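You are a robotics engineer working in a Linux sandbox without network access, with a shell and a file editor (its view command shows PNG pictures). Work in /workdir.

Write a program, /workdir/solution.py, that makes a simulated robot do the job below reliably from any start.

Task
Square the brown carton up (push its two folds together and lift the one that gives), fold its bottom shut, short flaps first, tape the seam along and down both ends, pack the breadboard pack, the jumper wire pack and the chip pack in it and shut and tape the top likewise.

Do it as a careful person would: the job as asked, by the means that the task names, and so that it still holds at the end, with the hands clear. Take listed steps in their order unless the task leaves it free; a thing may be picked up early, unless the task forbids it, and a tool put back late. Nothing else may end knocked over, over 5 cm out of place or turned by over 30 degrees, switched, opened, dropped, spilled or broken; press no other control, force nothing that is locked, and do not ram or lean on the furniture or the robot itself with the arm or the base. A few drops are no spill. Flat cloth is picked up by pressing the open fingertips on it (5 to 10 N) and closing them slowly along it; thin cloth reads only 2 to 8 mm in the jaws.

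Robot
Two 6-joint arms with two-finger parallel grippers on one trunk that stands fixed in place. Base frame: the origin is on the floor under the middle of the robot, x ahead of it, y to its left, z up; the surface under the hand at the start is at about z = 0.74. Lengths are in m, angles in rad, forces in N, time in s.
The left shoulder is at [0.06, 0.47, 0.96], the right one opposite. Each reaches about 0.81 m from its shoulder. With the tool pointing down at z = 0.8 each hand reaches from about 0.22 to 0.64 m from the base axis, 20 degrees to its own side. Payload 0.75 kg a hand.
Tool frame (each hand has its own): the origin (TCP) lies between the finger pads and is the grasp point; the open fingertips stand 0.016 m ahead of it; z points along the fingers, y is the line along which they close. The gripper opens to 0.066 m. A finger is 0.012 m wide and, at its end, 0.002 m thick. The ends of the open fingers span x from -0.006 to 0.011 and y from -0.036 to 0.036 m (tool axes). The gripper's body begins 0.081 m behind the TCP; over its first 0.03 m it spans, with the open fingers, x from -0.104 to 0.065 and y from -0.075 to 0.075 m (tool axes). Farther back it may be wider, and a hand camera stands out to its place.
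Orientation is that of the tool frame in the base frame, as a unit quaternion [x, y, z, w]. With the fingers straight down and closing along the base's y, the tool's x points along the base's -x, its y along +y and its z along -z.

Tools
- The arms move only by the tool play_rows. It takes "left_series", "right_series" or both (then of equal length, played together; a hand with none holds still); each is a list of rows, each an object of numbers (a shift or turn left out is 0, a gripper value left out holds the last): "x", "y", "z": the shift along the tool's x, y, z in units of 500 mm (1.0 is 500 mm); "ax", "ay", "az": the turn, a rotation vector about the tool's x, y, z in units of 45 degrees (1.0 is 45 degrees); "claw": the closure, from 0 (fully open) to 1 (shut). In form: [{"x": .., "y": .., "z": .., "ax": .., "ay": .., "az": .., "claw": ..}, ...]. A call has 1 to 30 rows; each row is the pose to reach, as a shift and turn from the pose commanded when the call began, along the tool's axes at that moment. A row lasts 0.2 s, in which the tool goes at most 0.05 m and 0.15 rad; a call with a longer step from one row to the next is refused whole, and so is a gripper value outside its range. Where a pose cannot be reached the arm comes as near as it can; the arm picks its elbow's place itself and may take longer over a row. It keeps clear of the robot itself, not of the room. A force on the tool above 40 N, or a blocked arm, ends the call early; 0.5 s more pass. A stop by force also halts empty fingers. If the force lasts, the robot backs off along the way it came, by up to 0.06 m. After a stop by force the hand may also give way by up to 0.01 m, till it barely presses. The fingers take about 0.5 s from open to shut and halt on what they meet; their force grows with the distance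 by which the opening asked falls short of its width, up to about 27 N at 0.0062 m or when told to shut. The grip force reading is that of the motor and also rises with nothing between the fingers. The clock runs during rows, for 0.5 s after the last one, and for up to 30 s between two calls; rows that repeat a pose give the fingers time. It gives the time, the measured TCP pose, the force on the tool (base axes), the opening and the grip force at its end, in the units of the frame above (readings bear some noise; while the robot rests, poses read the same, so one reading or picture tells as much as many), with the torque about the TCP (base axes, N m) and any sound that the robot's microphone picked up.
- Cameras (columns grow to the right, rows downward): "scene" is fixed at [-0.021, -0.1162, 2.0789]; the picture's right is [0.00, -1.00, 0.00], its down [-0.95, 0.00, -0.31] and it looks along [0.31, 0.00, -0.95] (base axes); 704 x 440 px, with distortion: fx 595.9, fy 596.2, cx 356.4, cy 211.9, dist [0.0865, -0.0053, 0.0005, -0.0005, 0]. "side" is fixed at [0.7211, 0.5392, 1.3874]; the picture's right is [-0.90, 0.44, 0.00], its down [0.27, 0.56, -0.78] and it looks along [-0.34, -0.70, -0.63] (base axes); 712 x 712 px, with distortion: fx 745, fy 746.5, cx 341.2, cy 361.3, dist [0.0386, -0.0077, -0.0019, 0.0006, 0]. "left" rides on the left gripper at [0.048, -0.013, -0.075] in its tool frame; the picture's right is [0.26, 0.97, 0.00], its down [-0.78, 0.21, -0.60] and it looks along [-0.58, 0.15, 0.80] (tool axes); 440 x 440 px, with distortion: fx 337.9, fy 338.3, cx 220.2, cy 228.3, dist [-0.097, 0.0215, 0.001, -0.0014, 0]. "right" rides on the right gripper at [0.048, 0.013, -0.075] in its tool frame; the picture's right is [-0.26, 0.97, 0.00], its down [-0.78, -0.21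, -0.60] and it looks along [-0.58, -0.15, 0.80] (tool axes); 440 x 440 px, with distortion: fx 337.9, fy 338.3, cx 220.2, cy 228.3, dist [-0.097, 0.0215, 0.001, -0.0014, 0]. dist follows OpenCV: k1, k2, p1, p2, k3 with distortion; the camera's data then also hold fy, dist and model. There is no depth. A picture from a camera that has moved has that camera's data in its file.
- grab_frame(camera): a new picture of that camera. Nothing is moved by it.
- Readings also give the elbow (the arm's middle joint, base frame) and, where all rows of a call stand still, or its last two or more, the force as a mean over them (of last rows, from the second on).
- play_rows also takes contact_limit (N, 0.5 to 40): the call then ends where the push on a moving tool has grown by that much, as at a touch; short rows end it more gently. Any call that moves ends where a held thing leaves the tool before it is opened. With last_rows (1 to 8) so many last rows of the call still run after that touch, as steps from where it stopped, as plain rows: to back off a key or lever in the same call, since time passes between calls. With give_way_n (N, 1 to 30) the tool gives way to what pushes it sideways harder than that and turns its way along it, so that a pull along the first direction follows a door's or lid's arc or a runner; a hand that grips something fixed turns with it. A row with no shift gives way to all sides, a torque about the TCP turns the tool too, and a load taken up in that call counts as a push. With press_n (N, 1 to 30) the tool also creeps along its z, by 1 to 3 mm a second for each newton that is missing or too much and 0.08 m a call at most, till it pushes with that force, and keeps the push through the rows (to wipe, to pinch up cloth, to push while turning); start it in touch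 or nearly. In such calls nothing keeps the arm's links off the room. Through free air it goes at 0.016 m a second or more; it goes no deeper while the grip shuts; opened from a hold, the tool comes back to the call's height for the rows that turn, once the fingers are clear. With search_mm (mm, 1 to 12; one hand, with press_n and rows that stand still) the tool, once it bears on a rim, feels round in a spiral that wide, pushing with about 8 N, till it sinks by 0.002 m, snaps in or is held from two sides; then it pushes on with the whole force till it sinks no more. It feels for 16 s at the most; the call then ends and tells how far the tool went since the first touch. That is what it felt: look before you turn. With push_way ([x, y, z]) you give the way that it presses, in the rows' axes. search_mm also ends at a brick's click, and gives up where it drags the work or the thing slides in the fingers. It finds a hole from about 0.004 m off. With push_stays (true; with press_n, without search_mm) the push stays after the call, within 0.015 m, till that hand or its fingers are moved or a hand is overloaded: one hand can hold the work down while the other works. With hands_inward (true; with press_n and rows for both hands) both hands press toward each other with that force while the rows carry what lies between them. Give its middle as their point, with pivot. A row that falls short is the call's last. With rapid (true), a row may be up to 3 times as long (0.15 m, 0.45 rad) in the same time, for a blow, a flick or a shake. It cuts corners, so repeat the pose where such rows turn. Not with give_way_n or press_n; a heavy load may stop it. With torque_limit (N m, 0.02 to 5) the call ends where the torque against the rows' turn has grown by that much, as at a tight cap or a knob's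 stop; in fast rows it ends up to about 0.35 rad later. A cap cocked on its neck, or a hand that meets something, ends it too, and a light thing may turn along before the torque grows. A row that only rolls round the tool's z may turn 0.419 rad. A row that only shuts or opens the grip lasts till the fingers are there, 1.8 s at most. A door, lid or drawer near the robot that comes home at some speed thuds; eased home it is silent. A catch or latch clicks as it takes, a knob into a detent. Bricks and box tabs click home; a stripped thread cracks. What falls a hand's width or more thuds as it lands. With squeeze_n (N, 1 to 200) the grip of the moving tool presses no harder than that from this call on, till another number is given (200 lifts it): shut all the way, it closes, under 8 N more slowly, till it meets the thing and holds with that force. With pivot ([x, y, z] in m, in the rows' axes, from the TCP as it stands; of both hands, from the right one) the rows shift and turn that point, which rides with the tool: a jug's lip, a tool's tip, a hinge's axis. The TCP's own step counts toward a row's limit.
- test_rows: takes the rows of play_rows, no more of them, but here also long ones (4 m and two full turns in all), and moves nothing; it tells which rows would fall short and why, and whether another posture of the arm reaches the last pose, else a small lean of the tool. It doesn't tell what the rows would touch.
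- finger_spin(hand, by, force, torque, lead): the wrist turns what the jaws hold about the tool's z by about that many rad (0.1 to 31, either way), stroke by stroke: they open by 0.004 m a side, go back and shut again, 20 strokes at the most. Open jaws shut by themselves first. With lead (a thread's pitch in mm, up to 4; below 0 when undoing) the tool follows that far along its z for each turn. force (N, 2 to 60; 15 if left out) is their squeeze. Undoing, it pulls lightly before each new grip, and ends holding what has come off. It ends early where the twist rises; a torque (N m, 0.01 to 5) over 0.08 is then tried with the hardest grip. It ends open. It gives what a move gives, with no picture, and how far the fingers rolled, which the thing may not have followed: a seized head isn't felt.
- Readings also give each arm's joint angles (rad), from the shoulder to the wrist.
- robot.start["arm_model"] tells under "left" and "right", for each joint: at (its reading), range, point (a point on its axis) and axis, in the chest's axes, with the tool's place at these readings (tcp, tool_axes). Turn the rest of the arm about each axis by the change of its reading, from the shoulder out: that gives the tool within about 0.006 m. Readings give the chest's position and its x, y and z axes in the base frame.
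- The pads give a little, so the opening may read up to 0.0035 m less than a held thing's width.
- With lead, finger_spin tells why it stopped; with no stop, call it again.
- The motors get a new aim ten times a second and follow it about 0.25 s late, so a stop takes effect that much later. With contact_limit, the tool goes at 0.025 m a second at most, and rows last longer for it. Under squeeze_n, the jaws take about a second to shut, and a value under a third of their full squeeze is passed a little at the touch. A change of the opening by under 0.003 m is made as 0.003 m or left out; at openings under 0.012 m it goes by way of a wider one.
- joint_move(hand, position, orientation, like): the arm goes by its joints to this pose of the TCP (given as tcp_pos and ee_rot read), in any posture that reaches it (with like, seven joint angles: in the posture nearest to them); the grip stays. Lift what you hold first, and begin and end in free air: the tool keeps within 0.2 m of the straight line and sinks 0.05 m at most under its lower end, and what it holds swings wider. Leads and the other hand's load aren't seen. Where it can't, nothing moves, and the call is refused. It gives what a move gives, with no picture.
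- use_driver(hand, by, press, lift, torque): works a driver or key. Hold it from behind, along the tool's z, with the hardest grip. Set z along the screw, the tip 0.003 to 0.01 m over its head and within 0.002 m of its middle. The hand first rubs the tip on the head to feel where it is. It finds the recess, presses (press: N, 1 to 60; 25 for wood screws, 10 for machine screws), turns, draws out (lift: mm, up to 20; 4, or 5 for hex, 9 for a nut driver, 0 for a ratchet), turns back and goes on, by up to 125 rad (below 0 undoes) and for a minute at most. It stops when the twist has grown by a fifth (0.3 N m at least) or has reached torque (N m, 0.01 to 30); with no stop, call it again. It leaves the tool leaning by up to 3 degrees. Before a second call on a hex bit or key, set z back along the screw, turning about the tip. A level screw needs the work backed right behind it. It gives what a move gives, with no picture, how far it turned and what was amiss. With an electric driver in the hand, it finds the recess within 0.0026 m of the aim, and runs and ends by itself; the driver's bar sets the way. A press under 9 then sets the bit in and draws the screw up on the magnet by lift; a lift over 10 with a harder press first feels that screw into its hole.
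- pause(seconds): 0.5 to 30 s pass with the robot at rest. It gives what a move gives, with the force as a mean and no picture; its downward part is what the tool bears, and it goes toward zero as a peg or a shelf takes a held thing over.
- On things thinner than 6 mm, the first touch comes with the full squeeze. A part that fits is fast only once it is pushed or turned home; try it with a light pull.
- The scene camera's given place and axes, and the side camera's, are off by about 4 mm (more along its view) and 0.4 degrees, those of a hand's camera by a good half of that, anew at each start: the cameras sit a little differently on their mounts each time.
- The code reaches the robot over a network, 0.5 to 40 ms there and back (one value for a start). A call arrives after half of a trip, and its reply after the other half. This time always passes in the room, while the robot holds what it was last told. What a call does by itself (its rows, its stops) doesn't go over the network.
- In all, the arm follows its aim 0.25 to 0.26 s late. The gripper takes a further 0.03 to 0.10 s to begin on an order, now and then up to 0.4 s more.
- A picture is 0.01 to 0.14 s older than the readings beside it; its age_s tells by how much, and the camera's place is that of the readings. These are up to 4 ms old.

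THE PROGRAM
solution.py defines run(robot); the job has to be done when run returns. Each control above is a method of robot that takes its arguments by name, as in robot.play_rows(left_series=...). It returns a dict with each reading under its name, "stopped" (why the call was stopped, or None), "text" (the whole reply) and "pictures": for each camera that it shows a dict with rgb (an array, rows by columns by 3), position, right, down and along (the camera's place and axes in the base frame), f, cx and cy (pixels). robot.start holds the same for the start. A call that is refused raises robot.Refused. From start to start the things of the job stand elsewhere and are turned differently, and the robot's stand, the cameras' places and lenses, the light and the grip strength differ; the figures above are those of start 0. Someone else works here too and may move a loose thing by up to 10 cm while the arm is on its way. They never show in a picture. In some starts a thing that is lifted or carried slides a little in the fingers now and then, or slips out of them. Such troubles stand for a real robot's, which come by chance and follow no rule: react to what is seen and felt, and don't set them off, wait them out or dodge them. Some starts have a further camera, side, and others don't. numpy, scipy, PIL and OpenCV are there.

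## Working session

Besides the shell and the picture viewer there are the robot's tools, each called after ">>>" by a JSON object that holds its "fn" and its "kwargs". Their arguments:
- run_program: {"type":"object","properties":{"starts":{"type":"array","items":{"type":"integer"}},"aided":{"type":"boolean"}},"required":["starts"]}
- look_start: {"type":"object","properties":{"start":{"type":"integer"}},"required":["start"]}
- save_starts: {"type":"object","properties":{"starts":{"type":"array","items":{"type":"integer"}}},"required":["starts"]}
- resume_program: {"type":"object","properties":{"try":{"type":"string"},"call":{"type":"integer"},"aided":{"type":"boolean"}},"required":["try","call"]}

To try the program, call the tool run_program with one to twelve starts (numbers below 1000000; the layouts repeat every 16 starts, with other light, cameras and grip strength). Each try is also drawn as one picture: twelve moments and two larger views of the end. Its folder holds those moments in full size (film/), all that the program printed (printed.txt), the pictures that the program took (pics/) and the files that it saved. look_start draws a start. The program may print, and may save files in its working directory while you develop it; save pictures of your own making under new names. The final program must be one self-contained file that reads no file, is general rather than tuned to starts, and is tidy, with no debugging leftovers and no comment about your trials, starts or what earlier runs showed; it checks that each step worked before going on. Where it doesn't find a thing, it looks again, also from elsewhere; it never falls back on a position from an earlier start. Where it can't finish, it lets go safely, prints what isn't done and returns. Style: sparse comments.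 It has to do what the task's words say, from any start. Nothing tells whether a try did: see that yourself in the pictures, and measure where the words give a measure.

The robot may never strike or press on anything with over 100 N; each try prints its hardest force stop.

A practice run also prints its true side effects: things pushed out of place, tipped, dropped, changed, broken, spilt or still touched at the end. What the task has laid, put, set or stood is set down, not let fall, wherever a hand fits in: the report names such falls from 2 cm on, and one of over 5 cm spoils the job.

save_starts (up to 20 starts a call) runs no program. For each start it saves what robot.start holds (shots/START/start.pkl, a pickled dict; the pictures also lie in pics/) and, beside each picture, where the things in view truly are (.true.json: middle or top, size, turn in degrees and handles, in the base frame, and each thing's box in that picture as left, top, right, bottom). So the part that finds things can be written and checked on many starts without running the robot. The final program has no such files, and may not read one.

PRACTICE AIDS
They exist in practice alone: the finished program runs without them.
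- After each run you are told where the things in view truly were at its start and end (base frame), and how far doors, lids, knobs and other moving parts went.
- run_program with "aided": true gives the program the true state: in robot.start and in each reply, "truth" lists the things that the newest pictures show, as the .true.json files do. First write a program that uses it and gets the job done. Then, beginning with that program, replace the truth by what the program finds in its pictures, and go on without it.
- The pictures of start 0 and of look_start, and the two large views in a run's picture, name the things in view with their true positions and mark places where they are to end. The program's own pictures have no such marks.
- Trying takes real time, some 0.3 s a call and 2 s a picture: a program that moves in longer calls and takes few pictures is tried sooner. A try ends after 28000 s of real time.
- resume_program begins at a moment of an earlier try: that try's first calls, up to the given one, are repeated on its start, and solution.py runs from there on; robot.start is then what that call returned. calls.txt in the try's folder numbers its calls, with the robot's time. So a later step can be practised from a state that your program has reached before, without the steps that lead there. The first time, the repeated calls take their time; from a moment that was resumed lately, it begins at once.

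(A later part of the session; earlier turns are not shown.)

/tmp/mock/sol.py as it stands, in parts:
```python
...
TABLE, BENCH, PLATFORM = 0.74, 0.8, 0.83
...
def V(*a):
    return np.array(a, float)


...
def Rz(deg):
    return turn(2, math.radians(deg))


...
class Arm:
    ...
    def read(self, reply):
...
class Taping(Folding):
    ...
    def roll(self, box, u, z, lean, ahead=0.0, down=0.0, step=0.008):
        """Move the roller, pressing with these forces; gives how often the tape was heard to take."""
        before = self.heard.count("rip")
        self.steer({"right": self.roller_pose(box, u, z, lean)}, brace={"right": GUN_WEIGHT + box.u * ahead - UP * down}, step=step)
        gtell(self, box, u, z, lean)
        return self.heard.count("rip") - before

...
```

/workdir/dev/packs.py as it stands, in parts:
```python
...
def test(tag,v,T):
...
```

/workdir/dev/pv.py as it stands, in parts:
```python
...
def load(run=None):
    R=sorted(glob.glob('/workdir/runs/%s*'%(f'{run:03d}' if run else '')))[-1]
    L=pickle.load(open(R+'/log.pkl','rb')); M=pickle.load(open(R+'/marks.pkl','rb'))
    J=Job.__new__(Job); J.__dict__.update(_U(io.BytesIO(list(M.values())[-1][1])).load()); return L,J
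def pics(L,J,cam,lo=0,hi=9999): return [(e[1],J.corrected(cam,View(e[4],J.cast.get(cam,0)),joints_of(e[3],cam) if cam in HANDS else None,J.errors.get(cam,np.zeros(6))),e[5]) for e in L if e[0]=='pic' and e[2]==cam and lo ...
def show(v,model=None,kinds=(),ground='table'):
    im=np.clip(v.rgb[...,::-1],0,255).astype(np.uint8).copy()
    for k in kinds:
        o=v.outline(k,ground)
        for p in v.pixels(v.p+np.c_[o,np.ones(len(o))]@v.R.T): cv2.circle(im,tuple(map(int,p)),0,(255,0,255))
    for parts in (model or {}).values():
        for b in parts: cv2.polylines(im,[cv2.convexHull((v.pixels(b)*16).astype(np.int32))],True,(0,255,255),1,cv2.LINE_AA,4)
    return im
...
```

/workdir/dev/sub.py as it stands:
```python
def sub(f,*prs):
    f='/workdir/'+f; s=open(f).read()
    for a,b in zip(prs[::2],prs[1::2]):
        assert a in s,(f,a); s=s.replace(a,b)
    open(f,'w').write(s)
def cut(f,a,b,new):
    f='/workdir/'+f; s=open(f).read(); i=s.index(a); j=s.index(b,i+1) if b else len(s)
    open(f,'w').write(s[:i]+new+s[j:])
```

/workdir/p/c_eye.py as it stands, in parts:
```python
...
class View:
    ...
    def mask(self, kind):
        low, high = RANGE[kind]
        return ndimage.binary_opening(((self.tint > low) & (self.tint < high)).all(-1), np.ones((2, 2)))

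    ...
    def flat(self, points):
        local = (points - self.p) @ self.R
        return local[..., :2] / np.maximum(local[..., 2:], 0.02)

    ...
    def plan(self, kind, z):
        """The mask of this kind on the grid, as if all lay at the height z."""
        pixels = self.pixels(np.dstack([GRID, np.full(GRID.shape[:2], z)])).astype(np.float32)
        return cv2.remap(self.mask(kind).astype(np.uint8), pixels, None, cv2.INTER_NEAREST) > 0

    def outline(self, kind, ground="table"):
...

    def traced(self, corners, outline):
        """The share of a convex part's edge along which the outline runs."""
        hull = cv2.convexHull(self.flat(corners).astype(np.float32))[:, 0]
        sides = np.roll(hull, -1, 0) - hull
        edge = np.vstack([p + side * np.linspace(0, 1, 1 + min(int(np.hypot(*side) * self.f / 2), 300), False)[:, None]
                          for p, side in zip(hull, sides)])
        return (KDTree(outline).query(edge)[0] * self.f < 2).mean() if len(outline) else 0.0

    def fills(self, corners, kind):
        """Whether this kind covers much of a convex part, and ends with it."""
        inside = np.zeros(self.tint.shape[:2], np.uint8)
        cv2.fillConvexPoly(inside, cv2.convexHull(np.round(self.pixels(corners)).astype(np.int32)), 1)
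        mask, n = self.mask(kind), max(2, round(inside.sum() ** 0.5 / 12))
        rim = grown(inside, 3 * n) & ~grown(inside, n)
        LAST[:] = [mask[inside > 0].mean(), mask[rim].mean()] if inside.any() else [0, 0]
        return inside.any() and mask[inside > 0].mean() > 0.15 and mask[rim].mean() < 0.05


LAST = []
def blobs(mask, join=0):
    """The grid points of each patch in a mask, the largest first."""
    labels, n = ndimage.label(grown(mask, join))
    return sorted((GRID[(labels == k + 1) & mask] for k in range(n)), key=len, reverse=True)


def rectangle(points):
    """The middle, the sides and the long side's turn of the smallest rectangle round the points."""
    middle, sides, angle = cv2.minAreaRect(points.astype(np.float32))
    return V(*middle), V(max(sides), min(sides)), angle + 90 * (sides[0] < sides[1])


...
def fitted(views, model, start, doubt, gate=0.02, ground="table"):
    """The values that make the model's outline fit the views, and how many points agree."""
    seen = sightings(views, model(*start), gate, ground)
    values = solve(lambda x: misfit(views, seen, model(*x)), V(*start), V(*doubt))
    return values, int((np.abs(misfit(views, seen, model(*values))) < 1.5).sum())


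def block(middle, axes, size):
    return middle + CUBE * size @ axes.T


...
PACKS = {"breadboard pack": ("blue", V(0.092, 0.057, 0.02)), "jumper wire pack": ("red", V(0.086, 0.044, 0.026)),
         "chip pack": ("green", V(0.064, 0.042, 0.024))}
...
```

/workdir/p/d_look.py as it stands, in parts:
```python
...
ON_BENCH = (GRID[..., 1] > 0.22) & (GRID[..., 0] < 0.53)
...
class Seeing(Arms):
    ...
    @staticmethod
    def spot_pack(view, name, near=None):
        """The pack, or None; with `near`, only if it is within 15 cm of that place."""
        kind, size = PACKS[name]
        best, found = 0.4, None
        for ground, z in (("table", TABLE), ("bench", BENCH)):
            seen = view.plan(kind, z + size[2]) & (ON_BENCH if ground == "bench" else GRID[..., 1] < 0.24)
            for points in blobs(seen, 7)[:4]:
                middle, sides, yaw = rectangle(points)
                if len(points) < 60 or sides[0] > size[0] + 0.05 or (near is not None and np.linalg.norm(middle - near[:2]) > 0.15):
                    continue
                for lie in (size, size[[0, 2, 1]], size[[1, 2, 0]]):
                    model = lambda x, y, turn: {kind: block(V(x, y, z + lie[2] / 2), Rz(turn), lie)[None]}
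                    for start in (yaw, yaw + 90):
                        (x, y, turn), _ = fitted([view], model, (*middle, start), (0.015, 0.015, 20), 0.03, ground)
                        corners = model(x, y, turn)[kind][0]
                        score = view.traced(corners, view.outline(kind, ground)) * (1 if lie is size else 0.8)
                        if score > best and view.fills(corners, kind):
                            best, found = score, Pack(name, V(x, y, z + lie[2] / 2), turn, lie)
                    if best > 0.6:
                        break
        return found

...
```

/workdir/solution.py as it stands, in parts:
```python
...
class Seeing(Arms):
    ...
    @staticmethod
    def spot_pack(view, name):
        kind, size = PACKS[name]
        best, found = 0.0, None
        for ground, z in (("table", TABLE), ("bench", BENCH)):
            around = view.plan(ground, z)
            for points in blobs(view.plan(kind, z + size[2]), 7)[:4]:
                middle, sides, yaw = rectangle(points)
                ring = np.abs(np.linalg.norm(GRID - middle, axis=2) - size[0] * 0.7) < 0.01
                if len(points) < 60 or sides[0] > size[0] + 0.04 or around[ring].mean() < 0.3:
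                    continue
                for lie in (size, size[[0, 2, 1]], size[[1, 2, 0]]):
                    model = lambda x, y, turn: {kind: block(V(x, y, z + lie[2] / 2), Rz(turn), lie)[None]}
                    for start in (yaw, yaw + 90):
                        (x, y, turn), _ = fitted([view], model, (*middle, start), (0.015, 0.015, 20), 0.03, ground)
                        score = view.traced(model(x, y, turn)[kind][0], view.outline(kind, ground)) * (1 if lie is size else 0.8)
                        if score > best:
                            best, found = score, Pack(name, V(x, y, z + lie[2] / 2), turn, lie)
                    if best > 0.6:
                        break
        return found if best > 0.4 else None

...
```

```bash
cd /workdir && cat dev/mock.py dev/hooks.py dev/all.sh dev/pv.py dev/packs.py dev/env.py dev/last.py dev/sub.py; ls runs | tail -5
```

```text
# dry run of p/*.py + experiment on a kinematic mock: python3 dev/mock.py dev/x.py START[,START..] [v]
import sys,os,io,contextlib,traceback,pickle,json,glob,time
from scipy.optimize import least_squares
SRC=''.join(open(f).read() for f in sorted(glob.glob('/workdir/p/*.py')))+'RESUME=None\n'+open(sys.argv[1]).read()
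os.makedirs('/tmp/mock',exist_ok=True); open('/tmp/mock/sol.py','w').write(SRC); exec(compile(SRC,'/tmp/mock/sol.py','exec')); os.chdir('/tmp/mock')
class Refused(Exception): pass
def col(kind,g=110): x,y=TINT[kind]*(1.3 if kind in('red','blue','green') else 1); return (g*math.exp(x),g,g*math.exp(y))
GUNPTS=np.vstack([[V(0.054*cos(a),0.054*sin(a),z) for a in range(0,360,20) for z in (-.025,.025)],[V(0.108+0.0125*cos(a),-0.0575+0.0125*sin(a),z) for a in range(0,360,45) for z in(-.028,.028)],block(V(-0.1243,-0.0258,0),np.eye(3),(0.128,0.021,0.028))])
class Mock:
    Refused=Refused
    def __init__(s,n):
        s.start=pickle.load(open(f'/workdir/shots/{n%16}/start.pkl','rb')); s.r={k:v for k,v in s.start.items() if k!='pictures'}; T={}
        for f in glob.glob(f'/workdir/shots/{n%16}/pics/*.true.json'): T.update({t['name']:t for t in json.load(open(f))['things']})
        g=T.get('red tape gun'); G=Rz(g['yaw'] if g else 35 if n%16==3 else 10); t=T['brown carton']
        s.obj={k:[V(*T[k]['centre']),Rz(T[k]['yaw'])] for k in PACKS}
        s.obj['gun']=[V(*g['centre'])+G@V(.0367,.0113,0) if g else V(.545,-.395,.769) if n%16==3 else V(.45,-.455,.769),G]
        s.lie(*t['centre'][:2],t['yaw']+90,2.2); s.flaps=dict(bottom=(0,)*4,top=(0,)*4)
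        s.lay=n%16; s.edge=0.17 if n%16 in(1,2,13) else 0.22; rng=np.random.default_rng(n)
        s.off={h:np.r_[0,0,0,rng.choice([-1,1],3)*0.1] for h in HANDS}; s.held={}; s.P={}; s.warn={}; s.stage=''; s.calls=0; s.pics=0; s.J=None
        s.r.update(stopped=None,text='',truth=[])
        for h in HANDS: s.P[h]=fk(h,joints_of(s.r,h))
    def lie(s,x,y,yaw,shear): W=Rz(yaw); s.shear=shear; s.obj['box']=[V(x,y,TABLE+BOARD)+W@V(0,-cos(shear),sin(shear))*SHORT/2,W]
    def low(s,k,v,lim):
        if v<lim: k=s.stage+getattr(s,'sfx','')+':'+k; s.warn[k]=min(s.warn.get(k,(9,0)),(v,s.J.robot.n+1))
    def true(s,h): return s.J.arm[h].fk(joints_of(s.r,h)+s.J.arm[h].offsets)
    def set(s,h,p,R,like=None):
        q0=joints_of(s.r,h); q=ik(h,p,R,q0 if like is None else like); assert margin(q)>0,(h,p,q); g=-SIDE[h]
        if like is None: s.low(h[0]+'sing',abs(q[4])+getattr(s,'swing',0),0.17); s.low(h[0]+'jump',-np.abs(q-q0).max(),-0.45)
        s.P[h]=(p,R); s.r[h+'_tcp_pos']=list(p); s.r[h+'_ee_rot']=list(Rot.from_matrix(R).as_quat()); s.r[h+'_joint angles']=[g*q[0],q[1],0,q[2],g*q[3],q[4],g*q[5]]
        p,R=s.true(h); s.low(h[0]+'lim',s.J.arm[h].margin(q+s.J.arm[h].offsets),0.06); s.low(h[0]+'lean',-np.linalg.norm(rlog(s.J.arm[h].aim[1].T@s.J.arm[h].R))*0.0573,-0.003)
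        if h in s.held: k,a,b=s.held[h]; s.obj[k]=[p+R@a,R@b]
    def cloud(s,h):
        p,R=s.true(h); H=HAND_POINTS.copy(); f=np.arange(len(H))<112; H[f,1]-=np.sign(H[f,1])*(0.066-s.r[h+'_width'])/2; P=p+H@R.T
        el,wr=chain(h,joints_of(s.r,h))[1][2:4]; P=np.vstack([P]+[el+(wr-el)*t+CUBE*0.05 for t in np.linspace(0,1,7)])
        P=np.vstack([P,p+(V(0.012,0,-0.19)+CUBE*(0.1,0.07,0.06))@R.T])
        if s.held.get(h,[0])[0]=='gun': P=np.vstack([P,s.obj['gun'][0]+GUNPTS@s.obj['gun'][1].T])
        return P
    def check(s):
        e=getattr(s.J,'box',None); s.sfx='2' if e and (e.end=='top') else ''
        C={h:s.cloud(h) for h in HANDS}; s.low('hands',KDTree(C['left']).query(C['right'])[0].min(),0.015)
        for h,P in C.items():
            x,y,z=P.T; k=h[0]; body=P[112:len(HAND_POINTS)+56]
            s.low(k+'table',body[:,2].min()-TABLE,0.004); s.low(k+'wall',y.min()+0.02+[.63,.644,.67,.638,.628,.632,.63,.686,.642,.632,.624,.62,.63,.676,.638,.68][s.lay],0.01)
            s.low(k+'bench',np.maximum(s.edge+0.05-y,z-BENCH).min(),0.001); s.low(k+'platform',np.maximum(x-0.19,z-0.835).min(),0.01)
            s.low(k+'leaflet',np.max([0.57-x,z-0.745-(x-0.57)*1.2,z-0.88,y-0.12,-0.42-y,x*0+(s.stage=="park")],0).min(),0.0)
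            for name,(c,R) in s.obj.items():
                if name in PACKS and s.held.get(h,[0])[0]!=name: s.low(k+name[:4],-(PACKS[name][1]/2-np.abs((P-c)@R)).min(1).max(),0.002)
            if 'right' not in s.held or s.held['right'][0]!='gun':
                l=(P-s.obj['gun'][0])@s.obj['gun'][1]; s.low(k+'gun',np.maximum(np.hypot(l[:,0],l[:,1])-0.055,l[:,2]-0.029).min(),0.005)
            c,W=s.obj['box']; parts=carton(c,W,s.shear,**s.flaps); d=9
            for b in parts:
                ax=np.array([b[4]-b[0],b[2]-b[0],b[1]-b[0]]); n=np.linalg.norm(ax,axis=1); d=min(d,(np.abs((body-b.mean(0))@(ax.T/n))-n/2).max(1).min())
            s.low(k+'box',d,0.003)
    def claw(s,h,c):
        w=0.066*(1-c); p,R=s.true(h)
        if h not in s.held:
            for k,(m,A) in s.obj.items():
                wide,at=(PACKS[k][1][1],m) if k in PACKS else (0.022,m+A@V(-0.0837,-0.0258,0)) if k=='gun' else (9,m+1)
                if np.linalg.norm(at-p)<0.03 and w<wide<=s.r[h+'_width']: s.held[h]=(k,R.T@(m-p),R.T@A); s.r[h+'_width']=wide; return
        elif w>s.r[h+'_width']:
            k=s.held.pop(h)[0]
            if k in PACKS and s.obj[k][0][1]>0.25: s.obj[k][0][2]=BENCH+PACKS[k][1][2]/2
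        if h not in s.held: s.r[h+'_width']=max(w,0.0037*(s.stage.startswith('long')))
    def play_rows(s,**kw):
        S={h:(kw[h+'_series'],*s.P[h]) for h in HANDS if kw.get(h+'_series')}; n=len(next(iter(S.values()))[0]); assert n<=30; s.calls+=1
        for i in range(n):
            for h,(rows,p0,R0) in S.items():
                r=rows[i]; p=p0+R0@V(*[r.get(k,0) for k in 'xyz'])*0.5; R=R0@rv(V(*[r.get('a'+k,0) for k in 'xyz'])*math.pi/4)
                assert np.linalg.norm(p-s.P[h][0])<0.0501; s.set(h,p,R)
                if 'claw' in r: s.claw(h,r['claw'])
            if 'fast' not in sys.argv: s.check()
        s.r['time_s']+=0.5+0.2*n; s.r['heard']='rip, rip' if s.stage.startswith('tape') else None
        return dict(s.r)
    def joint_move(s,hand,position,orientation,like=None):
        q0,q1=joints_of(s.r,hand),joints_of({hand+'_joint angles':like},hand); s.calls+=1
        for t in np.linspace(0.05,1,20):
            q=q0+(q1-q0)*t; s.set(hand,*fk(hand,q),q)
            if 'fast' not in sys.argv: s.check()
        return dict(s.r)
    def pause(s,seconds): return dict(s.r)
    def grab_frame(s,camera):
        s.pics+=1; d=dict(s.start['pictures'][camera]); d['dist']=[0]*5; A=np.column_stack([d[k] for k in('right','down','along')]); e=V(*d['position'])
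        if camera in HANDS:
            p0,R0=fk(camera,joints_of(s.start,camera)); p,R=s.P[camera]; A=R@R0.T@A; e=p+R@R0.T@(e-p0)
            d.update(position=e,right=A[:,0],down=A[:,1],along=A[:,2]); p1,R1=s.true(camera); A=R1@R.T@A; e=p1+R1@R.T@(e-p)
        im=np.full(d['rgb'].shape,(60,56,48),np.uint8); H,Wd=im.shape[:2]; u,v=np.meshgrid(np.arange(Wd),np.arange(H)); ray=np.dstack([(u-d['cx'])/d['f'],(v-d['cy'])/d['fy'],u*0+1])@A.T
        for kind,z,lo,hi in (('table',TABLE,(0.2,-0.64),(0.9,s.edge)),('bench',BENCH,(0.22,s.edge+0.05),(0.47,1.2))):
            P=e[:2]+ray[...,:2]*((z-e[2])/np.minimum(ray[...,2:],-1e-3)); im[((P>lo)&(P<hi)).all(-1)]=col(kind)
        parts=[(col('card',140),b) for b in carton(*s.obj['box'],s.shear,**s.flaps)]+[(col(PACKS[k][0],50),block(*s.obj[k],PACKS[k][1])) for k in PACKS]
        parts+=[(col(k,60),s.obj['gun'][0]+(b[0]-UP*0.769)@s.obj['gun'][1].T) for k,b in gun(0,0,0).items()]
        for c,b in sorted(parts,key=lambda t:-np.linalg.norm(t[1].mean(0)-e)):
            l=(b-e)@A
            if l[:,2].min()>0.02: cv2.fillConvexPoly(im,cv2.convexHull(np.round((l[:,:2]/l[:,2:]*(d['f'],d['fy'])+(d['cx'],d['cy']))*16).astype(np.int32)),c,cv2.LINE_8,4)
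        d['rgb']=im; return dict(pictures={camera:d},truth=[])
SAG*=0; RUB*=0; STIFF*=1e3
_read=Arm.read
def read(a,r): _read(a,r); a.push=getattr(a,'pressed',np.zeros(3))
Arm.read=read
def feel(J,hands,way=-UP,force=5,far=0.04,step=0):
    J.go({h:(J.arm[h].at+way*(0.012 if far>0.03 else 0.004),) for h in hands}); return {h:J.arm[h].pos for h in hands}
Arms.feel=feel
_swing=Arms.swing
def swing(J,*a,**k): M.swing=1; _swing(J,*a,**k); M.swing=0
Arms.swing=swing
def hook(name,after=None,before=None):
    if not hasattr(Job,name): return
    old=getattr(Job,name)
    def new(J,*a,**k):
        M.J=J; keep=M.stage; M.stage=name.replace('fold_','') if name not in('drag','carry','travel') else keep
        if before: before(J,*a,**k)
        r=old(J,*a,**k)
        if after: after(J,*a,**k)
        M.stage=keep; return r
    setattr(Job,name,new)
def cal(J):
    for h,a in J.arm.items(): J.errors[h][:6]=a.offsets=M.off[h]; a.base=J.base_shift(h,J.errors[h]); a.read(J.reply); J.travel(h,a.posture(REST[h],DOWN))
Job.calibrate=cal
exec(open('/workdir/dev/hooks.py').read())
for n in map(int,sys.argv[2].split(',')) if sys.argv[2]!='all' else range(16):
    M=Mock(n); o=io.StringIO(); t0=time.time()
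    with contextlib.redirect_stdout(o): run(M)
    o=o.getvalue(); print(n,f"t={M.r['time_s']:.0f} calls {M.calls} pics {M.pics}",*[l for l in o.splitlines() if l.startswith(('EXC','Not'))],' '.join(f'{k}={v*(100 if k[-3:] in("ing","lim","ump") else 1000):.0f}@{n}' for k,(v,n) in M.warn.items()))
    if 'v' in sys.argv: print(o)
def dragged(J,moves,**k):
    if len(moves)==2: M.lie(*FLAT_AT[:2],0,2.2)
    else:
        a,b=moves['left']; k=min(PACKS,key=lambda k:np.linalg.norm(M.obj[k][0]-a)); M.obj[k][0]=M.obj[k][0]+b-a; print('drag',k)
def setbox(b): M.obj['box']=[b.c-UP*HIGH/2,b.W@Ry(-90)]; M.shear=90; M.flaps=dict(bottom=(90*(b.end=='top'),)*4,top=b.flaps)
def gone(J):
    for k in PACKS: M.obj[k][0]=V(2,1,0)
    setbox(Box('top',*LOAD_AT,90,0,0,0,0))
def away(*a,**k): M.obj['box'][0]=V(2,2,0)
def carried(J,way,*a,**k):
    if way[-1][0][2]>0.87 and way[-1][3]!=58 or getattr(M,'n',0)>3: away()
    M.n=getattr(M,'n',0)+1
def clasped(*a,**k): M.n=0
def unc(J):
    setbox({'stand':Box('bottom',*TURN_AT-(.028,0),0),'slide':getattr(M,'goal',0),'flip':Box('top',*TURN_AT,0)}[M.stage])
def hook2(name,before):
    old=getattr(Job,name)
    def new(J,*a,**k): before(J,*a,**k); return old(J,*a,**k)
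    setattr(Job,name,new)
hook('travel'); hook('drag',dragged); hook('park'); hook('place_flat'); hook('square',lambda J,O,W:M.lie(*O[:2],0,84))
hook2('carry',carried); hook2('clasp',clasped); hook2('unclasp',unc); hook('stand'); hook('slide',None,lambda J,b,g:setattr(M,'goal',Box(g.end,*g.c[:2],g.yaw,90,*np.round(np.array(b.flaps)/10)*10))); hook('flip'); hook('load',gone); hook('tape'); hook('take_gun'); hook('return_gun')
hook('fold_short',None,lambda J,b:setbox(Box(b.end,*b.c[:2],b.yaw,90,0,72,0,72)))
def pinched(J,h,b,*r):
    if h=='left': setbox(Box(b.end,*b.c[:2],b.yaw,90,90,90,90,90))
    elif M.stage=='load': setbox(Box('top',*LOAD_AT,90,-100,0,0,0))
    else: setbox(Box(b.end,*FOLD_AT,90,0,90,0,90))
old_pinch=Job.pinch_flap
def pinch(J,*a):
    if a[0]=='left': setbox(Box(a[1].end,*NEAR_AT,90,90,90,0,90))
    old_pinch(J,*a); pinched(J,*a)
Job.pinch_flap=pinch; hook('fold_long',lambda J,f,b:setbox(Box(b.end,*b.c[:2],b.yaw,90,90,90,90,90)))
cd /workdir; (python3 dev/mock.py ${1:-dev/x5.py} 0,1,2,3,4,5,6,7 > /tmp/o1.txt & python3 dev/mock.py ${1:-dev/x5.py} 8,9,10,11,12,13,14,15 > /tmp/o2.txt; wait); cat /tmp/o1.txt /tmp/o2.txt | sed 's/ long2\?:[lr]box=-\?[0-9]@[0-9]*//g; s/calls.*pics [0-9]*//; s/ park:l\(chip\|brea\|jump\)=-\?[0-9]@[0-9]*//g; s/ tape2\?:hands=1[0-9]@[0-9]*//g; s/(.new., [0-9]*), //g' | cut -c1-400
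# helpers to inspect logged pictures: exec this; R, L(og), J (state), views(cam)
import pickle,sys,io
exec(open('/workdir/dev/env.py').read())
def load(run=None):
    R=sorted(glob.glob('/workdir/runs/%s*'%(f'{run:03d}' if run else '')))[-1]
    L=pickle.load(open(R+'/log.pkl','rb')); M=pickle.load(open(R+'/marks.pkl','rb'))
    J=Job.__new__(Job); J.__dict__.update(_U(io.BytesIO(list(M.values())[-1][1])).load()); return L,J
def pics(L,J,cam,lo=0,hi=9999): return [(e[1],J.corrected(cam,View(e[4],J.cast.get(cam,0)),joints_of(e[3],cam) if cam in HANDS else None,J.errors.get(cam,np.zeros(6))),e[5]) for e in L if e[0]=='pic' and e[2]==cam and lo<=e[1]<=hi]
def show(v,model=None,kinds=(),ground='table'):
    im=np.clip(v.rgb[...,::-1],0,255).astype(np.uint8).copy()
    for k in kinds:
        o=v.outline(k,ground)
        for p in v.pixels(v.p+np.c_[o,np.ones(len(o))]@v.R.T): cv2.circle(im,tuple(map(int,p)),0,(255,0,255))
    for parts in (model or {}).values():
        for b in parts: cv2.polylines(im,[cv2.convexHull((v.pixels(b)*16).astype(np.int32))],True,(0,255,255),1,cv2.LINE_AA,4)
    return im
def save(ims,h=440): cv2.imwrite('/workdir/v/m.png',np.hstack([cv2.resize(i,(i.shape[1]*h//i.shape[0],h),interpolation=cv2.INTER_AREA) for i in ims]))
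exec(open('/workdir/dev/env.py').read())
import pickle,io,json,sys
class U(pickle.Unpickler):
    def persistent_load(s,n): return globals()[n]
def test(tag,v,T):
    for name in PACKS:
        p=Seeing.spot_pack(v,name); t=T.get(name)
        if t and t['centre'][2]>0.83: continue
        c=V(*t['centre']) if t else None
        px=v.pixels(c[None])[0] if t else None; vis=t and 10<px[0]<v.rgb.shape[1]-10 and 10<px[1]<v.rgb.shape[0]-10
        if p is not None: v.fills(block(p.middle,Rz(p.yaw),p.size),PACKS[name][0])
        if p is None: print(tag,name[:4],'MISS',ff(c,1e3),ff(px)) if vis else 0; S['miss']+=bool(vis)
        elif not t or np.linalg.norm(p.middle-c)>0.012+0.01*(tag[0]=='s') or abs(wrapped(p.yaw-t['yaw']))>6: print(tag,name[:4],'BAD',ff(p.middle,1e3),t and ff(c,1e3),np.round(LAST,2)); S['bad']+=1
        else: S['ok']+=1; F.append((*LAST,name[:4],tag))
S=dict(ok=0,miss=0,bad=0); F=[]
for a in sys.argv[1:]:
    if a=='shots':
        for n in range(16):
            s=pickle.load(open(f'/workdir/shots/{n}/start.pkl','rb')); T={}
            for f in glob.glob(f'/workdir/shots/{n}/pics/*scene*.true.json'): T.update({t['name']:t for t in json.load(open(f))['things']})
            test(f's{n}',View(s['pictures']['scene']),T)
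        continue
    R=glob.glob(f'/workdir/runs/{a}*')[0]; M=pickle.load(open(R+'/marks.pkl','rb')); st=U(io.BytesIO(list(M.values())[-1][1])).load(); J=Job.__new__(Job); J.__dict__.update(st)
    for e in pickle.load(open(R+'/log.pkl','rb')):
        if e[0]=='pic' and e[2]=='left':
            test(f'{a}@{e[1]}',J.corrected('left',View(e[4],J.cast['left']),joints_of(e[3] if 'left_joint angles' in e[3] else st['reply'],'left'),J.errors['left']),{t['name']:t for t in e[5]})
print(S,[(round(f[0],2),*f[2:]) for f in sorted(F)[:5]],[(round(f[1],3),*f[2:]) for f in sorted(F,key=lambda f:-f[1])[:5]])
from scipy.optimize import least_squares
import glob,os
exec(''.join(open(f).read() for f in sorted(glob.glob('/workdir/p/*.py'))))
# last.py size cols spec...: spec = cam:index[:x0,y0,w]; from the newest run (or RUN)
import cv2,numpy as np,glob,sys,os
R=sorted(glob.glob('/workdir/runs/%s*'%(os.environ.get('RUN','').zfill(3) if os.environ.get('RUN') else '')))[-1]+'/pics/'
S,C=int(sys.argv[1]),int(sys.argv[2]); ims=[]
for sp in sys.argv[3:]:
    p=sp.split(':'); fs=sorted(glob.glob(R+'*_'+p[0]+'.png'),key=lambda f:int(os.path.basename(f).split('_')[0]))
    fs=eval('fs[%s]'%p[1].replace('..',':')); fs=[fs] if isinstance(fs,str) else fs
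    for f in fs:
        a=cv2.imread(f)
        if len(p)>2: x,y,w=map(int,p[2].split(',')); a=a[y:y+w,x:x+w]
        a=cv2.resize(a,(S,S),interpolation=cv2.INTER_CUBIC); cv2.putText(a,os.path.basename(f)[:-4],(3,14),0,0.5,(0,255,255),1); ims.append(a)
while len(ims)%C: ims.append(ims[0]*0)
cv2.imwrite('/workdir/v/m.png',np.vstack([np.hstack(ims[i:i+C]) for i in range(0,len(ims),C)]))
def sub(f,*prs):
    f='/workdir/'+f; s=open(f).read()
    for a,b in zip(prs[::2],prs[1::2]):
        assert a in s,(f,a); s=s.replace(a,b)
    open(f,'w').write(s)
def cut(f,a,b,new):
    f='/workdir/'+f; s=open(f).read(); i=s.index(a); j=s.index(b,i+1) if b else len(s)
    open(f,'w').write(s[:i]+new+s[j:])
058_start7
059_start7
060_start7
061_start7
062_start7
```

```bash
cd /workdir && cat > /tmp/t.py <<'E'
exec(open('/workdir/dev/pv.py').read())
L,J=load(62)
for n,v,T in pics(L,J,'left',355,370):
    T={t['name']:t for t in T}; name='breadboard pack'; kind,size=PACKS[name]; t=T.get(name); print(n,t and (t['centre'],t['yaw']))
    z=BENCH; ground='bench'
    seen = v.plan(kind, z + size[2]) & ON_BENCH
    for points in blobs(seen,7)[:3]:
        middle,sides,yaw=rectangle(points); print(' blob',len(points),middle,sides,yaw)
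        for lie in (size,):
            model = lambda x, y, turn: {kind: block(V(x, y, z + lie[2] / 2), Rz(turn), lie)[None]}
            for start in (yaw, yaw + 90):
                (x, y, turn), ag = fitted([v], model, (*middle, start), (0.015, 0.015, 20), 0.03, ground)
                c=model(x,y,turn)[kind][0]; print('   ',x,y,turn,ag,v.traced(c,v.outline(kind,ground)),v.fills(c,kind),LAST)
E
python3 /tmp/t.py
```

```text
360 ([0.372, 0.562, 0.81], 1.0)
 blob 804 [0.371 0.563] [0.102 0.058] 180.0Traceback (most recent call last):
  File "/tmp/t.py", line 13, in <module>
    c=model(x,y,turn)[kind][0]; print('   ',x,y,turn,ag,v.traced(c,v.outline(kind,ground)),v.fills(c,kind),LAST)
      ~~~~~^^^^^^^^^^
  File "/tmp/t.py", line 10, in <lambda>
    model = lambda x, y, turn: {kind: block(V(x, y, z + lie[2] / 2), Rz(turn), lie)[None]}
                                                                     ~~^^^^^^
  File "<string>", line 54, in Rz
TypeError: 'numpy.float64' object is not callable
```

```bash
cd /workdir && sed -i 's/(x, y, turn), ag/(x, y, tt), ag/; s/c=model(x,y,turn)/c=model(x,y,tt)/; s/print(.   .,x,y,turn/print("   ",x,y,tt/' /tmp/t.py && python3 /tmp/t.py
```

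```text
360 ([0.372, 0.562, 0.81], 1.0)
 blob 804 [0.371 0.563] [0.102 0.058] 180.0
    0.3732338647383812 0.5641204926008763 180.91730906787876 51 0.4035608308605341 True [np.float64(0.5591075317417923), np.float64(0.0)]
    0.36393094914993995 0.5466985714827194 270.91506015555467 47 0.27466666666666667 False [np.float64(0.3401757517506522), np.float64(0.11109120229349578)]
 blob 177 [0.522 0.551] [0.074 0.012] 90.0
    0.4876187449476303 0.5497585159627406 91.52182780215038 88 0.211340206185567 False [np.float64(0.0015277941003643202), np.float64(0.25306175067680803)]
    0.49521534413228624 0.5504738677744284 167.02440511099863 30 0.15476190476190477 False [np.float64(0.09774539455595271), np.float64(0.30646529781096216)]
363 ([0.372, 0.562, 0.81], 1.0)
367 ([0.372, 0.562, 0.81], 1.0)
 blob 821 [0.371 0.563] [0.102 0.058] 180.0
    0.373171406122516 0.5627574410695728 180.8608390204854 71 0.39457831325301207 True [np.float64(0.5681200618703232), np.float64(0.0)]
    0.3642918424311829 0.5466946734836 271.03361009151223 48 0.27717391304347827 False [np.float64(0.33518834127508607), np.float64(0.11029799192084773)]
 blob 170 [0.522 0.55 ] [0.072 0.012] 90.0
    0.4898790434933223 0.5516185802800357 89.50590906009162 51 0.21465968586387435 False [np.float64(0.00510204081632653), np.float64(0.2313895781637717)]
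    0.4952332074003806 0.5504154992269114 166.25614538438742 29 0.16167664670658682 False [np.float64(0.09863661658319421), np.float64(0.29998292641283936)]
370 ([0.372, 0.562, 0.81], 1.0)
```

```bash
cd /workdir && cat > /tmp/t.py <<'E'
exec(open('/workdir/dev/pv.py').read())
L,J=load(62)
n,v,T=pics(L,J,'left',360,360)[0]
size=PACKS['breadboard pack'][1]
m={'blue':block(V(0.3732,0.5641,0.81),Rz(180.9),size)[None]}
im=show(v,m,['blue'],'bench'); im2=show(v,None,['blue'],'bench')
cv2.imwrite('/workdir/v/m.png',np.hstack([cv2.resize(i[0:220,130:350],(660,660),interpolation=cv2.INTER_NEAREST) for i in (im,im2)]))
print(v.tint[100,165:175].round(2).T)
E
python3 /tmp/t.py
```

```text
[[-0.54 -0.51 -0.5  -0.51 -0.52 -0.52 -0.49 -0.48 -0.48 -0.49]
 [ 0.55  0.55  0.55  0.56  0.55  0.54  0.53  0.53  0.54  0.54]]
```

View /workdir/v/m.png

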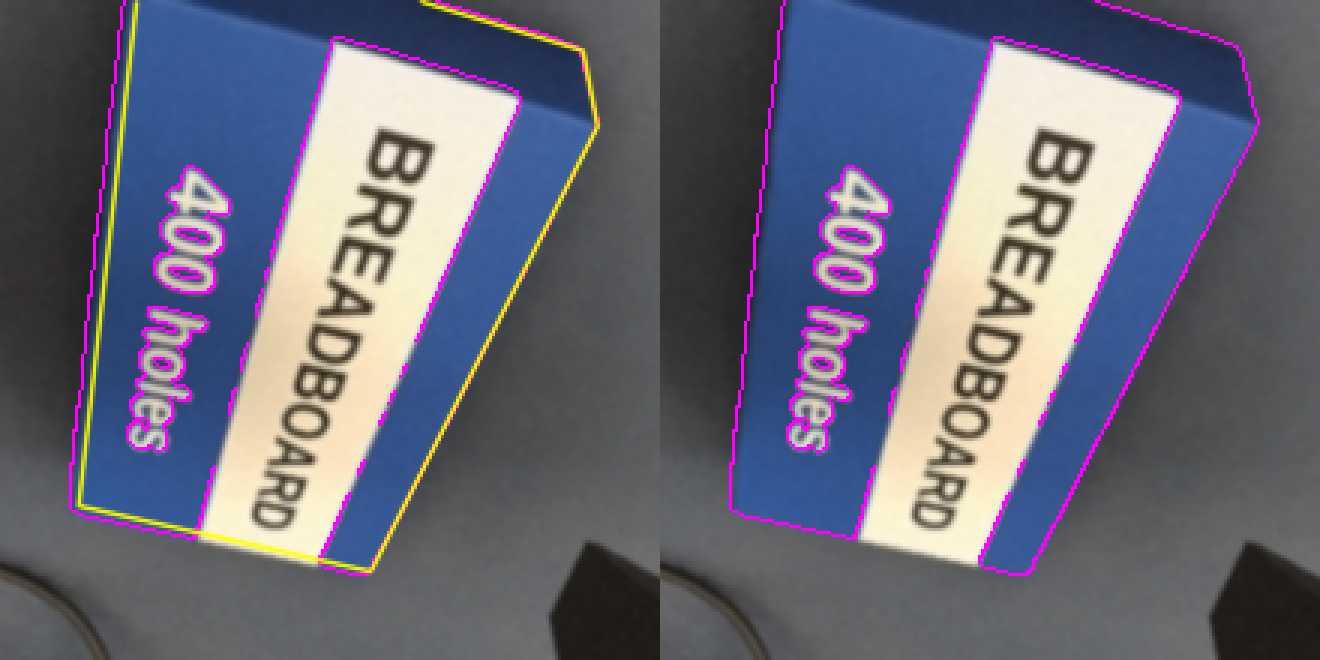

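```bash
cd /workdir && cat > /tmp/e.py <<'E'
exec(open('dev/sub.py').read())
cut('p/c_eye.py','    def traced','    def fills','''    def traced(self, corners, outline):
        """The share of a convex part's edge along which the outline runs."""
        hull = cv2.convexHull(self.flat(corners).astype(np.float32))[:, 0]
        sides = np.roll(hull, -1, 0) - hull
        edge = np.vstack([p + side * np.linspace(0, 1, 1 + min(int(np.hypot(*side) * self.f / 2), 300), False)[:, None]
                          for p, side in zip(hull, sides)])
        shown = (np.abs(edge * self.f) < self.K[:2, 2]).all(1).mean()
        near = max(2 / self.f, 0.002 / np.linalg.norm(corners.mean(0) - self.p))
        return (KDTree(outline).query(edge)[0] < near).mean() / max(shown, 0.7) if len(outline) else 0.0

''')
E
python3 /tmp/e.py; python3 dev/packs.py shots 052 053 061 062
```

```text
s5 chip MISS 329,44,752 259,254
s7 chip MISS 388,96,752 262,283
s8 jump MISS 375,53,753 332,305
s9 brea MISS 500,91,750 244,173
s10 chip MISS 269,81,752 275,274
s11 chip MISS 248,61,752 365,365
s12 jump MISS 412,163,753 377,368
s14 brea MISS 413,112,750 306,336
s14 chip MISS 315,115,752 342,363
s15 chip MISS 248,77,752 417,365
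052@11 jump MISS 418,76,753 28,426
052@15 jump MISS 418,76,753 370,307
053@9 brea MISS 525,-8,750 403,277
053@11 jump MISS 411,19,753 414,26
061@361 jump MISS 369,476,813 39,77
061@376 chip MISS 369,391,812 48,73
062@360 jump MISS 369,476,813 34,52
062@367 jump MISS 369,476,813 42,53
{'ok': 64, 'miss': 18, 'bad': 0} [(np.float64(0.24), 'chip', 's2'), (np.float64(0.27), 'chip', 's3'), (np.float64(0.27), 'chip', 's6'), (np.float64(0.28), 'chip', 's12'), (np.float64(0.28), 'chip', 's4')] [(np.float64(0.0), 'brea', 's0'), (np.float64(0.0), 'jump', 's0'), (np.float64(0.0), 'chip', 's0'), (np.float64(0.0), 'brea', 's1'), (np.float64(0.0), 'jump', 's1')]
```

```bash
cd /workdir && cat > /tmp/e.py <<'E'
exec(open('dev/sub.py').read())
sub('p/d_look.py','''    def spot_pack(view, name, near=None):
        """The pack, or None; with `near`, only if it is within 15 cm of that place."""
''','''    def spot_pack(view, name):
''',' or (near is not None and np.linalg.norm(middle - near[:2]) > 0.15):',':')
sub('p/c_eye.py','''        LAST[:] = [mask[inside > 0].mean(), mask[rim].mean()] if inside.any() else [0, 0]
''','','LAST = []\n','')
sub('dev/packs.py',"def test(","LAST=[0,0]\ndef test(")
E
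python3 /tmp/e.py; python3 dev/mock.py dev/x5.py 7 fast; ./mk dev/x5.py 60 load
```

```text
7 t=639 calls 401 pics 47 park:ljump=-47@50
resume 060_start7 342
```

>>> {"fn": "resume_program", "kwargs": {"try": "060_start7", "call": 342, "aided": true}}

```text
start 7: the program ran to its end; ended at 783 s after 192 calls; force stops 0; side effects: none; picture: runs/063_start7/film.png
truly, at the start (base frame, m): brown carton middle [0.362, -0.149, 0.742], turned -113.0 degrees; breadboard pack middle [0.525, -0.008, 0.75], turned -11.0 degrees; brown carton inside top [0.321, -0.132, 0.813], turned -113.0 degrees; jumper wire pack middle [0.411, 0.019, 0.753], turned -162.0 degrees; chip pack middle [0.388, 0.096, 0.752], turned 8.0 degrees; brown carton back top flap middle [0.386, -0.312, 0.751], turned to 0.0 degrees (shut 90.0, open 0.0); brown carton back wall middle [0.306, -0.278, 0.751], turned to 178.0 degrees (shut 90.0, open 0.0); brown carton front top flap middle [0.441, -0.184, 0.742], turned to 0.0 degrees (shut 90.0, open 0.0); brown carton left top flap middle [0.45, -0.154, 0.748], turned to 0.0 degrees (shut 90.0, open 0.0); brown carton back bottom flap middle [0.227, -0.244, 0.751], turned to 0.0 degrees (shut 90.0, open 0.0); brown carton left wall middle [0.374, -0.122, 0.748], turned to 2.0 degrees (shut 90.0, open 0.0); brown carton front bottom flap middle [0.283, -0.115, 0.742], turned to 0.0 degrees (shut 90.0, open 0.0); brown carton left bottom flap middle [0.298, -0.089, 0.748], turned to 0.0 degrees (shut 90.0, open 0.0); red tape gun middle [0.499, -0.485, 0.769], turned 15.0 degrees
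truly, at the end (base frame, m): brown carton middle [0.403, -0.112, 0.792], turned -60.0 degrees; brown carton right top flap middle [0.374, -0.209, 0.839], turned to 90.0 degrees (shut 90.0, open 0.0); brown carton back top flap middle [0.313, -0.171, 0.843], turned to 90.2 degrees (shut 90.0, open 0.0); brown carton right wall middle [0.393, -0.239, 0.792], turned to 87.6 degrees (shut 90.0, open 0.0); brown carton back wall middle [0.282, -0.189, 0.792], turned to 92.4 degrees (shut 90.0, open 0.0); brown carton front top flap middle [0.372, -0.13, 0.843], turned to 90.3 degrees (shut 90.0, open 0.0); red tape gun middle [0.509, -0.484, 0.769], turned 14.0 degrees; brown carton right bottom flap middle [0.374, -0.209, 0.745], turned to 89.7 degrees (shut 90.0, open 0.0); red meter lead middle [0.57, 0.358, 0.806]; brown carton left top flap middle [0.31, -0.093, 0.839], turned to 90.0 degrees (shut 90.0, open 0.0); black meter lead middle [0.577, 0.356, 0.806]; brown carton left wall middle [0.291, -0.063, 0.792], turned to 87.6 degrees (shut 90.0, open 0.0); brown carton back bottom flap middle [0.313, -0.171, 0.742], turned to 90.0 degrees (shut 90.0, open 0.0)
truly, parts that move: brown carton back top flap turns from 90 (shut) to 0 (open) degrees: 0 at the start, 0 to 90.4 on the way, 90.2 at the end; brown carton back wall turns from 90 (shut) to 0 (open) degrees: 178 at the start, 92.4 to 178 on the way, 92.4 at the end; brown carton front top flap turns from 90 (shut) to 0 (open) degrees: 0 at the start, -0.7 to 90.4 on the way, 90.3 at the end; brown carton left top flap turns from 90 (shut) to 0 (open) degrees: 0 at the start, 0 to 132.3 on the way, 90 at the end; brown carton back bottom flap turns from 90 (shut) to 0 (open) degrees: 0 at the start, 0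 to 90.1 on the way, 90 at the end; brown carton left wall turns from 90 (shut) to 0 (open) degrees: 2 at the start, 2 to 87.6 on the way, 87.6 at the end; brown carton front bottom flap turns from 90 (shut) to 0 (open) degrees: 0 at the start, 0 to 90.1 on the way, 90 at the end; brown carton left bottom flap turns from 90 (shut) to 0 (open) degrees: 0 at the start, 0 to 89.8 on the way, 89.7 at the end
.34   -0.16    0.8425] 32
spot 167
<box@437> 359,17,842 y-4 s88 1,70,0,70 | true 360,20,842,-5 <@437> bbf=90 lbf=90 ltf=67 lw=88 rtf=68 | 432,17,792 y-95 t90 
<pinch@440> right 2.4
<pinch@454> left 2.7
<free@460> bbf=90 btf=31 fbf=90 ftf=69 lbf=90 ltf=89 lw=88 rbf=90 rtf=88 | 445,-71,792 y-63 t90 
<long@474> bbf=90 btf=90 ftf=90 lbf=90 ltf=90 lw=88 rbf=90 rtf=90 | 405,-124,792 y-61 t90 | L 281,-146,841 e -10,-3,-6 P -1,10,-22 
<agree@476> 286
<box@476> 342,-161,842 y30 s90 0,0,0,0 | true 343,-161,842,29 <@476> bbf=90 btf=90 ftf=90 lbf=90 ltf=90 lw=88 rbf=90 rtf=90 | 405,-124,792 y-61 t90 
<agree@479> 340
<gun@483> 539,-466,14 538,-466,14 159 540,-466,14
<-146,-40,20@491> ro 7,-149,-34 sl 0,0,-0 e 6,-3,7 P -0,-1,3 | 2,-0,0 29
<-124,-37,14@492> ro 5,-126,-35 sl 2,0,-0 e 3,-1,3 P -2,-1,4 | 2,-0,0 29
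<-116,-37,13@493> ro -0,-116,-38 sl -0,0,1 e -1,3,-0 P 0,3,5 | 2,-0,0 29
<-113,-37,13@494> ro 0,-116,-37 sl -1,0,1 e 0,2,1 P 2,5,5 | 2,-0,0 29
<-110,-37,13@495> ro 1,-115,-38 sl -1,0,1 e 1,1,0 P 2,5,3 | 2,-0,0 29
<-107,-37,13@496> ro 4,-117,-38 sl 2,0,3 e 1,0,0 P 2,4,4 | 2,-0,0 29
<-104,-37,13@497> ro 4,-115,-38 sl 1,1,2 e 1,-2,0 P 1,5,5 | 2,-0,0 29
~<-101,-37,13@498> ro 4,-116,-38 sl 0,1,3 e -1,-1,1 P 3,6,4 | 2,-0,0 29
~<-101,-10,14@499> ro 5,-116,-14 sl -1,3,4 e -2,2,-3 P -2,4,6 | 2,-0,0 29
<-118,22,18@500> ro 16,-131,25 sl 2,4,3 e 1,-3,4 P -1,0,5 | 2,-0,0 29
<-96,22,18@501> ro 12,-103,19 sl 2,4,2 e -1,1,-0 P 1,0,5 | 2,-0,0 29
~<-96,12,16@502> ro 11,-101,13 sl 1,3,2 e 2,3,3 P -3,-2,-8 | 2,-0,0 29
~<-45,12,14@503> ro 3,-61,12 sl -0,0,2 e 2,-6,1 P 1,3,-6 | 2,-0,0 29
~~<30,12,16@508> ro 0,21,12 sl 0,0,2 e -1,-1,1 P 2,3,-7 | 3,2,0 29
~~<98,12,24@509> ro -1,90,12 sl -1,0,1 e -1,-1,-0 P 2,2,-4 | 3,2,0 29
<112,16,50@510> ro -3,107,12 sl 0,0,1 e -5,1,-4 P 1,3,4 | 3,2,0 29
<120,-4,70@511> ro -1,117,-2 sl -0,1,1 e -3,1,1 P 2,4,3 | 3,2,0 29
<120,-11,70@512> ro 1,118,-11 sl 0,1,0 e -2,1,0 P -0,-2,4 | 3,2,0 29
~<116,-11,70@513> ro -1,117,-20 sl 2,0,0 e -2,3,-8 P -3,-13,7 | 3,1,0 29
<116,-35,70@514> ro 1,117,-28 sl 2,0,0 e -0,3,8 P 3,-4,3 | 3,1,0 29
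<144,-35,62@515> ro 4,130,-42 sl 2,0,0 e 3,-12,-6 P 0,-2,7 | 3,1,0 29
<144,-20,50@516> ro 2,139,-25 sl 3,-0,0 e 1,-2,-4 P -3,-6,5 | 3,1,0 29
<144,20,36@517> ro 2,145,18 sl 3,-0,0 e 1,2,0 P -2,-5,4 | 3,1,0 29
snap<144,70,15@518> ro 2,146,69 sl 2,-0,0 e 1,4,2 P -3,-3,4 | 3,1,0 29
spot 191
<box@529> 341,-151,842 y30 s88 90,90,90,90 | true 342,-151,842,30 <@529> bbf=90 btf=90 ftf=90 ltf=90 lw=88 rbf=90 rtf=90 | 403,-112,792 y-60 t90
```

```bash
cd /workdir && head -c 1500 runs/063_start7/printed.txt; ls runs/063_start7; python3 dev/last.py 440 3 side:0..3 left:-1 right:-1 scene:-1:200,150,290
```

```text
spot 175
<box@343> 362,-82,842 y-3 s88 2,2,0,3 | true 362,-80,842,-3 <@343> lbf=90 lw=88 | 434,-81,792 y-93 t90 
<pick@367> brea 373,564,810 0 (0.0, -22, 0.013, np.float64(0.023)) w56 ('31,-1,5', 0)
spot 179
<box@368> 364,8,842 y-2 s89 2,1,0,3 | true 364,11,842,-3 <@368> | 436,10,792 y-93 t90 
<brea@378> bbf=90 fbf=90 lbf=90 lw=88 rbf=90 | 439,8,792 y-93 t90 | L 406,2,791 e 1,-2,5 P 2,-4,-2 
<pick@378> brea 373,564,810 0 (0.0, -22, 0.013, np.float64(0.023)) w66 ('33,2,25', 4)
<pick@387> jump 370,476,813 0 (0.0, -17, 0.016, np.float64(0.0215)) w42 ('26,0,8', 0)
spot 170
<box@388> 366,9,842 y-3 s88 1,0,-1,4 | true 367,9,842,-3 <@388> | 439,8,792 y-93 t90 
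<jump@400> bbf=90 fbf=90 lbf=90 lw=88 rbf=90 | 439,8,792 y-93 t90 | L 396,8,790 e 0,-1,-0 P -2,4,-3 
<pick@400> jump 370,476,813 0 (0.0, -17, 0.016, np.float64(0.0215)) w55 ('23,2,6', 4)
<pick@408> chip 371,390,812 0 (0.0, -17, 0.016, np.float64(0.016)) w40 ('23,1,9', 0)
spot 123
<box@409> 367,18,842 y-3 s87 1,-7,0,0 | true 367,9,842,-3 <@409> | 439,8,792 y-93 t90 
<chip@421> bbf=90 fbf=90 lbf=90 lw=88 rbf=90 | 439,8,792 y-93 t90 | L 391,16,813 e 1,-0,-1 P 1,-3,0 
<pick@421> chip 371,390,812 0 (0.0, -17, 0.016, np.float64(0.016)) w54 ('19,3,4', 4)
spot 142
<box@424> 367,23,842 y-3 s88 1,-11,0,5 | true 367,9,842,-3 <@424> bbf=90 lbf=90 lw=88 | 439,8,792 y-93 t90 
place [ 0.34   -0.16    0.8425] 32
spot 167
<box@437> 359,17,842 y-4 s88 1,70,0,70 | true 360,20,842,-5 <@437> bbf=90 lbf=90 ltf=67 lw=88 rtf=68 | 432,17,792 y-95 t90 calls.txt
film
film.png
log.pkl
marks.pkl
pics
printed.txt
solution.py
```

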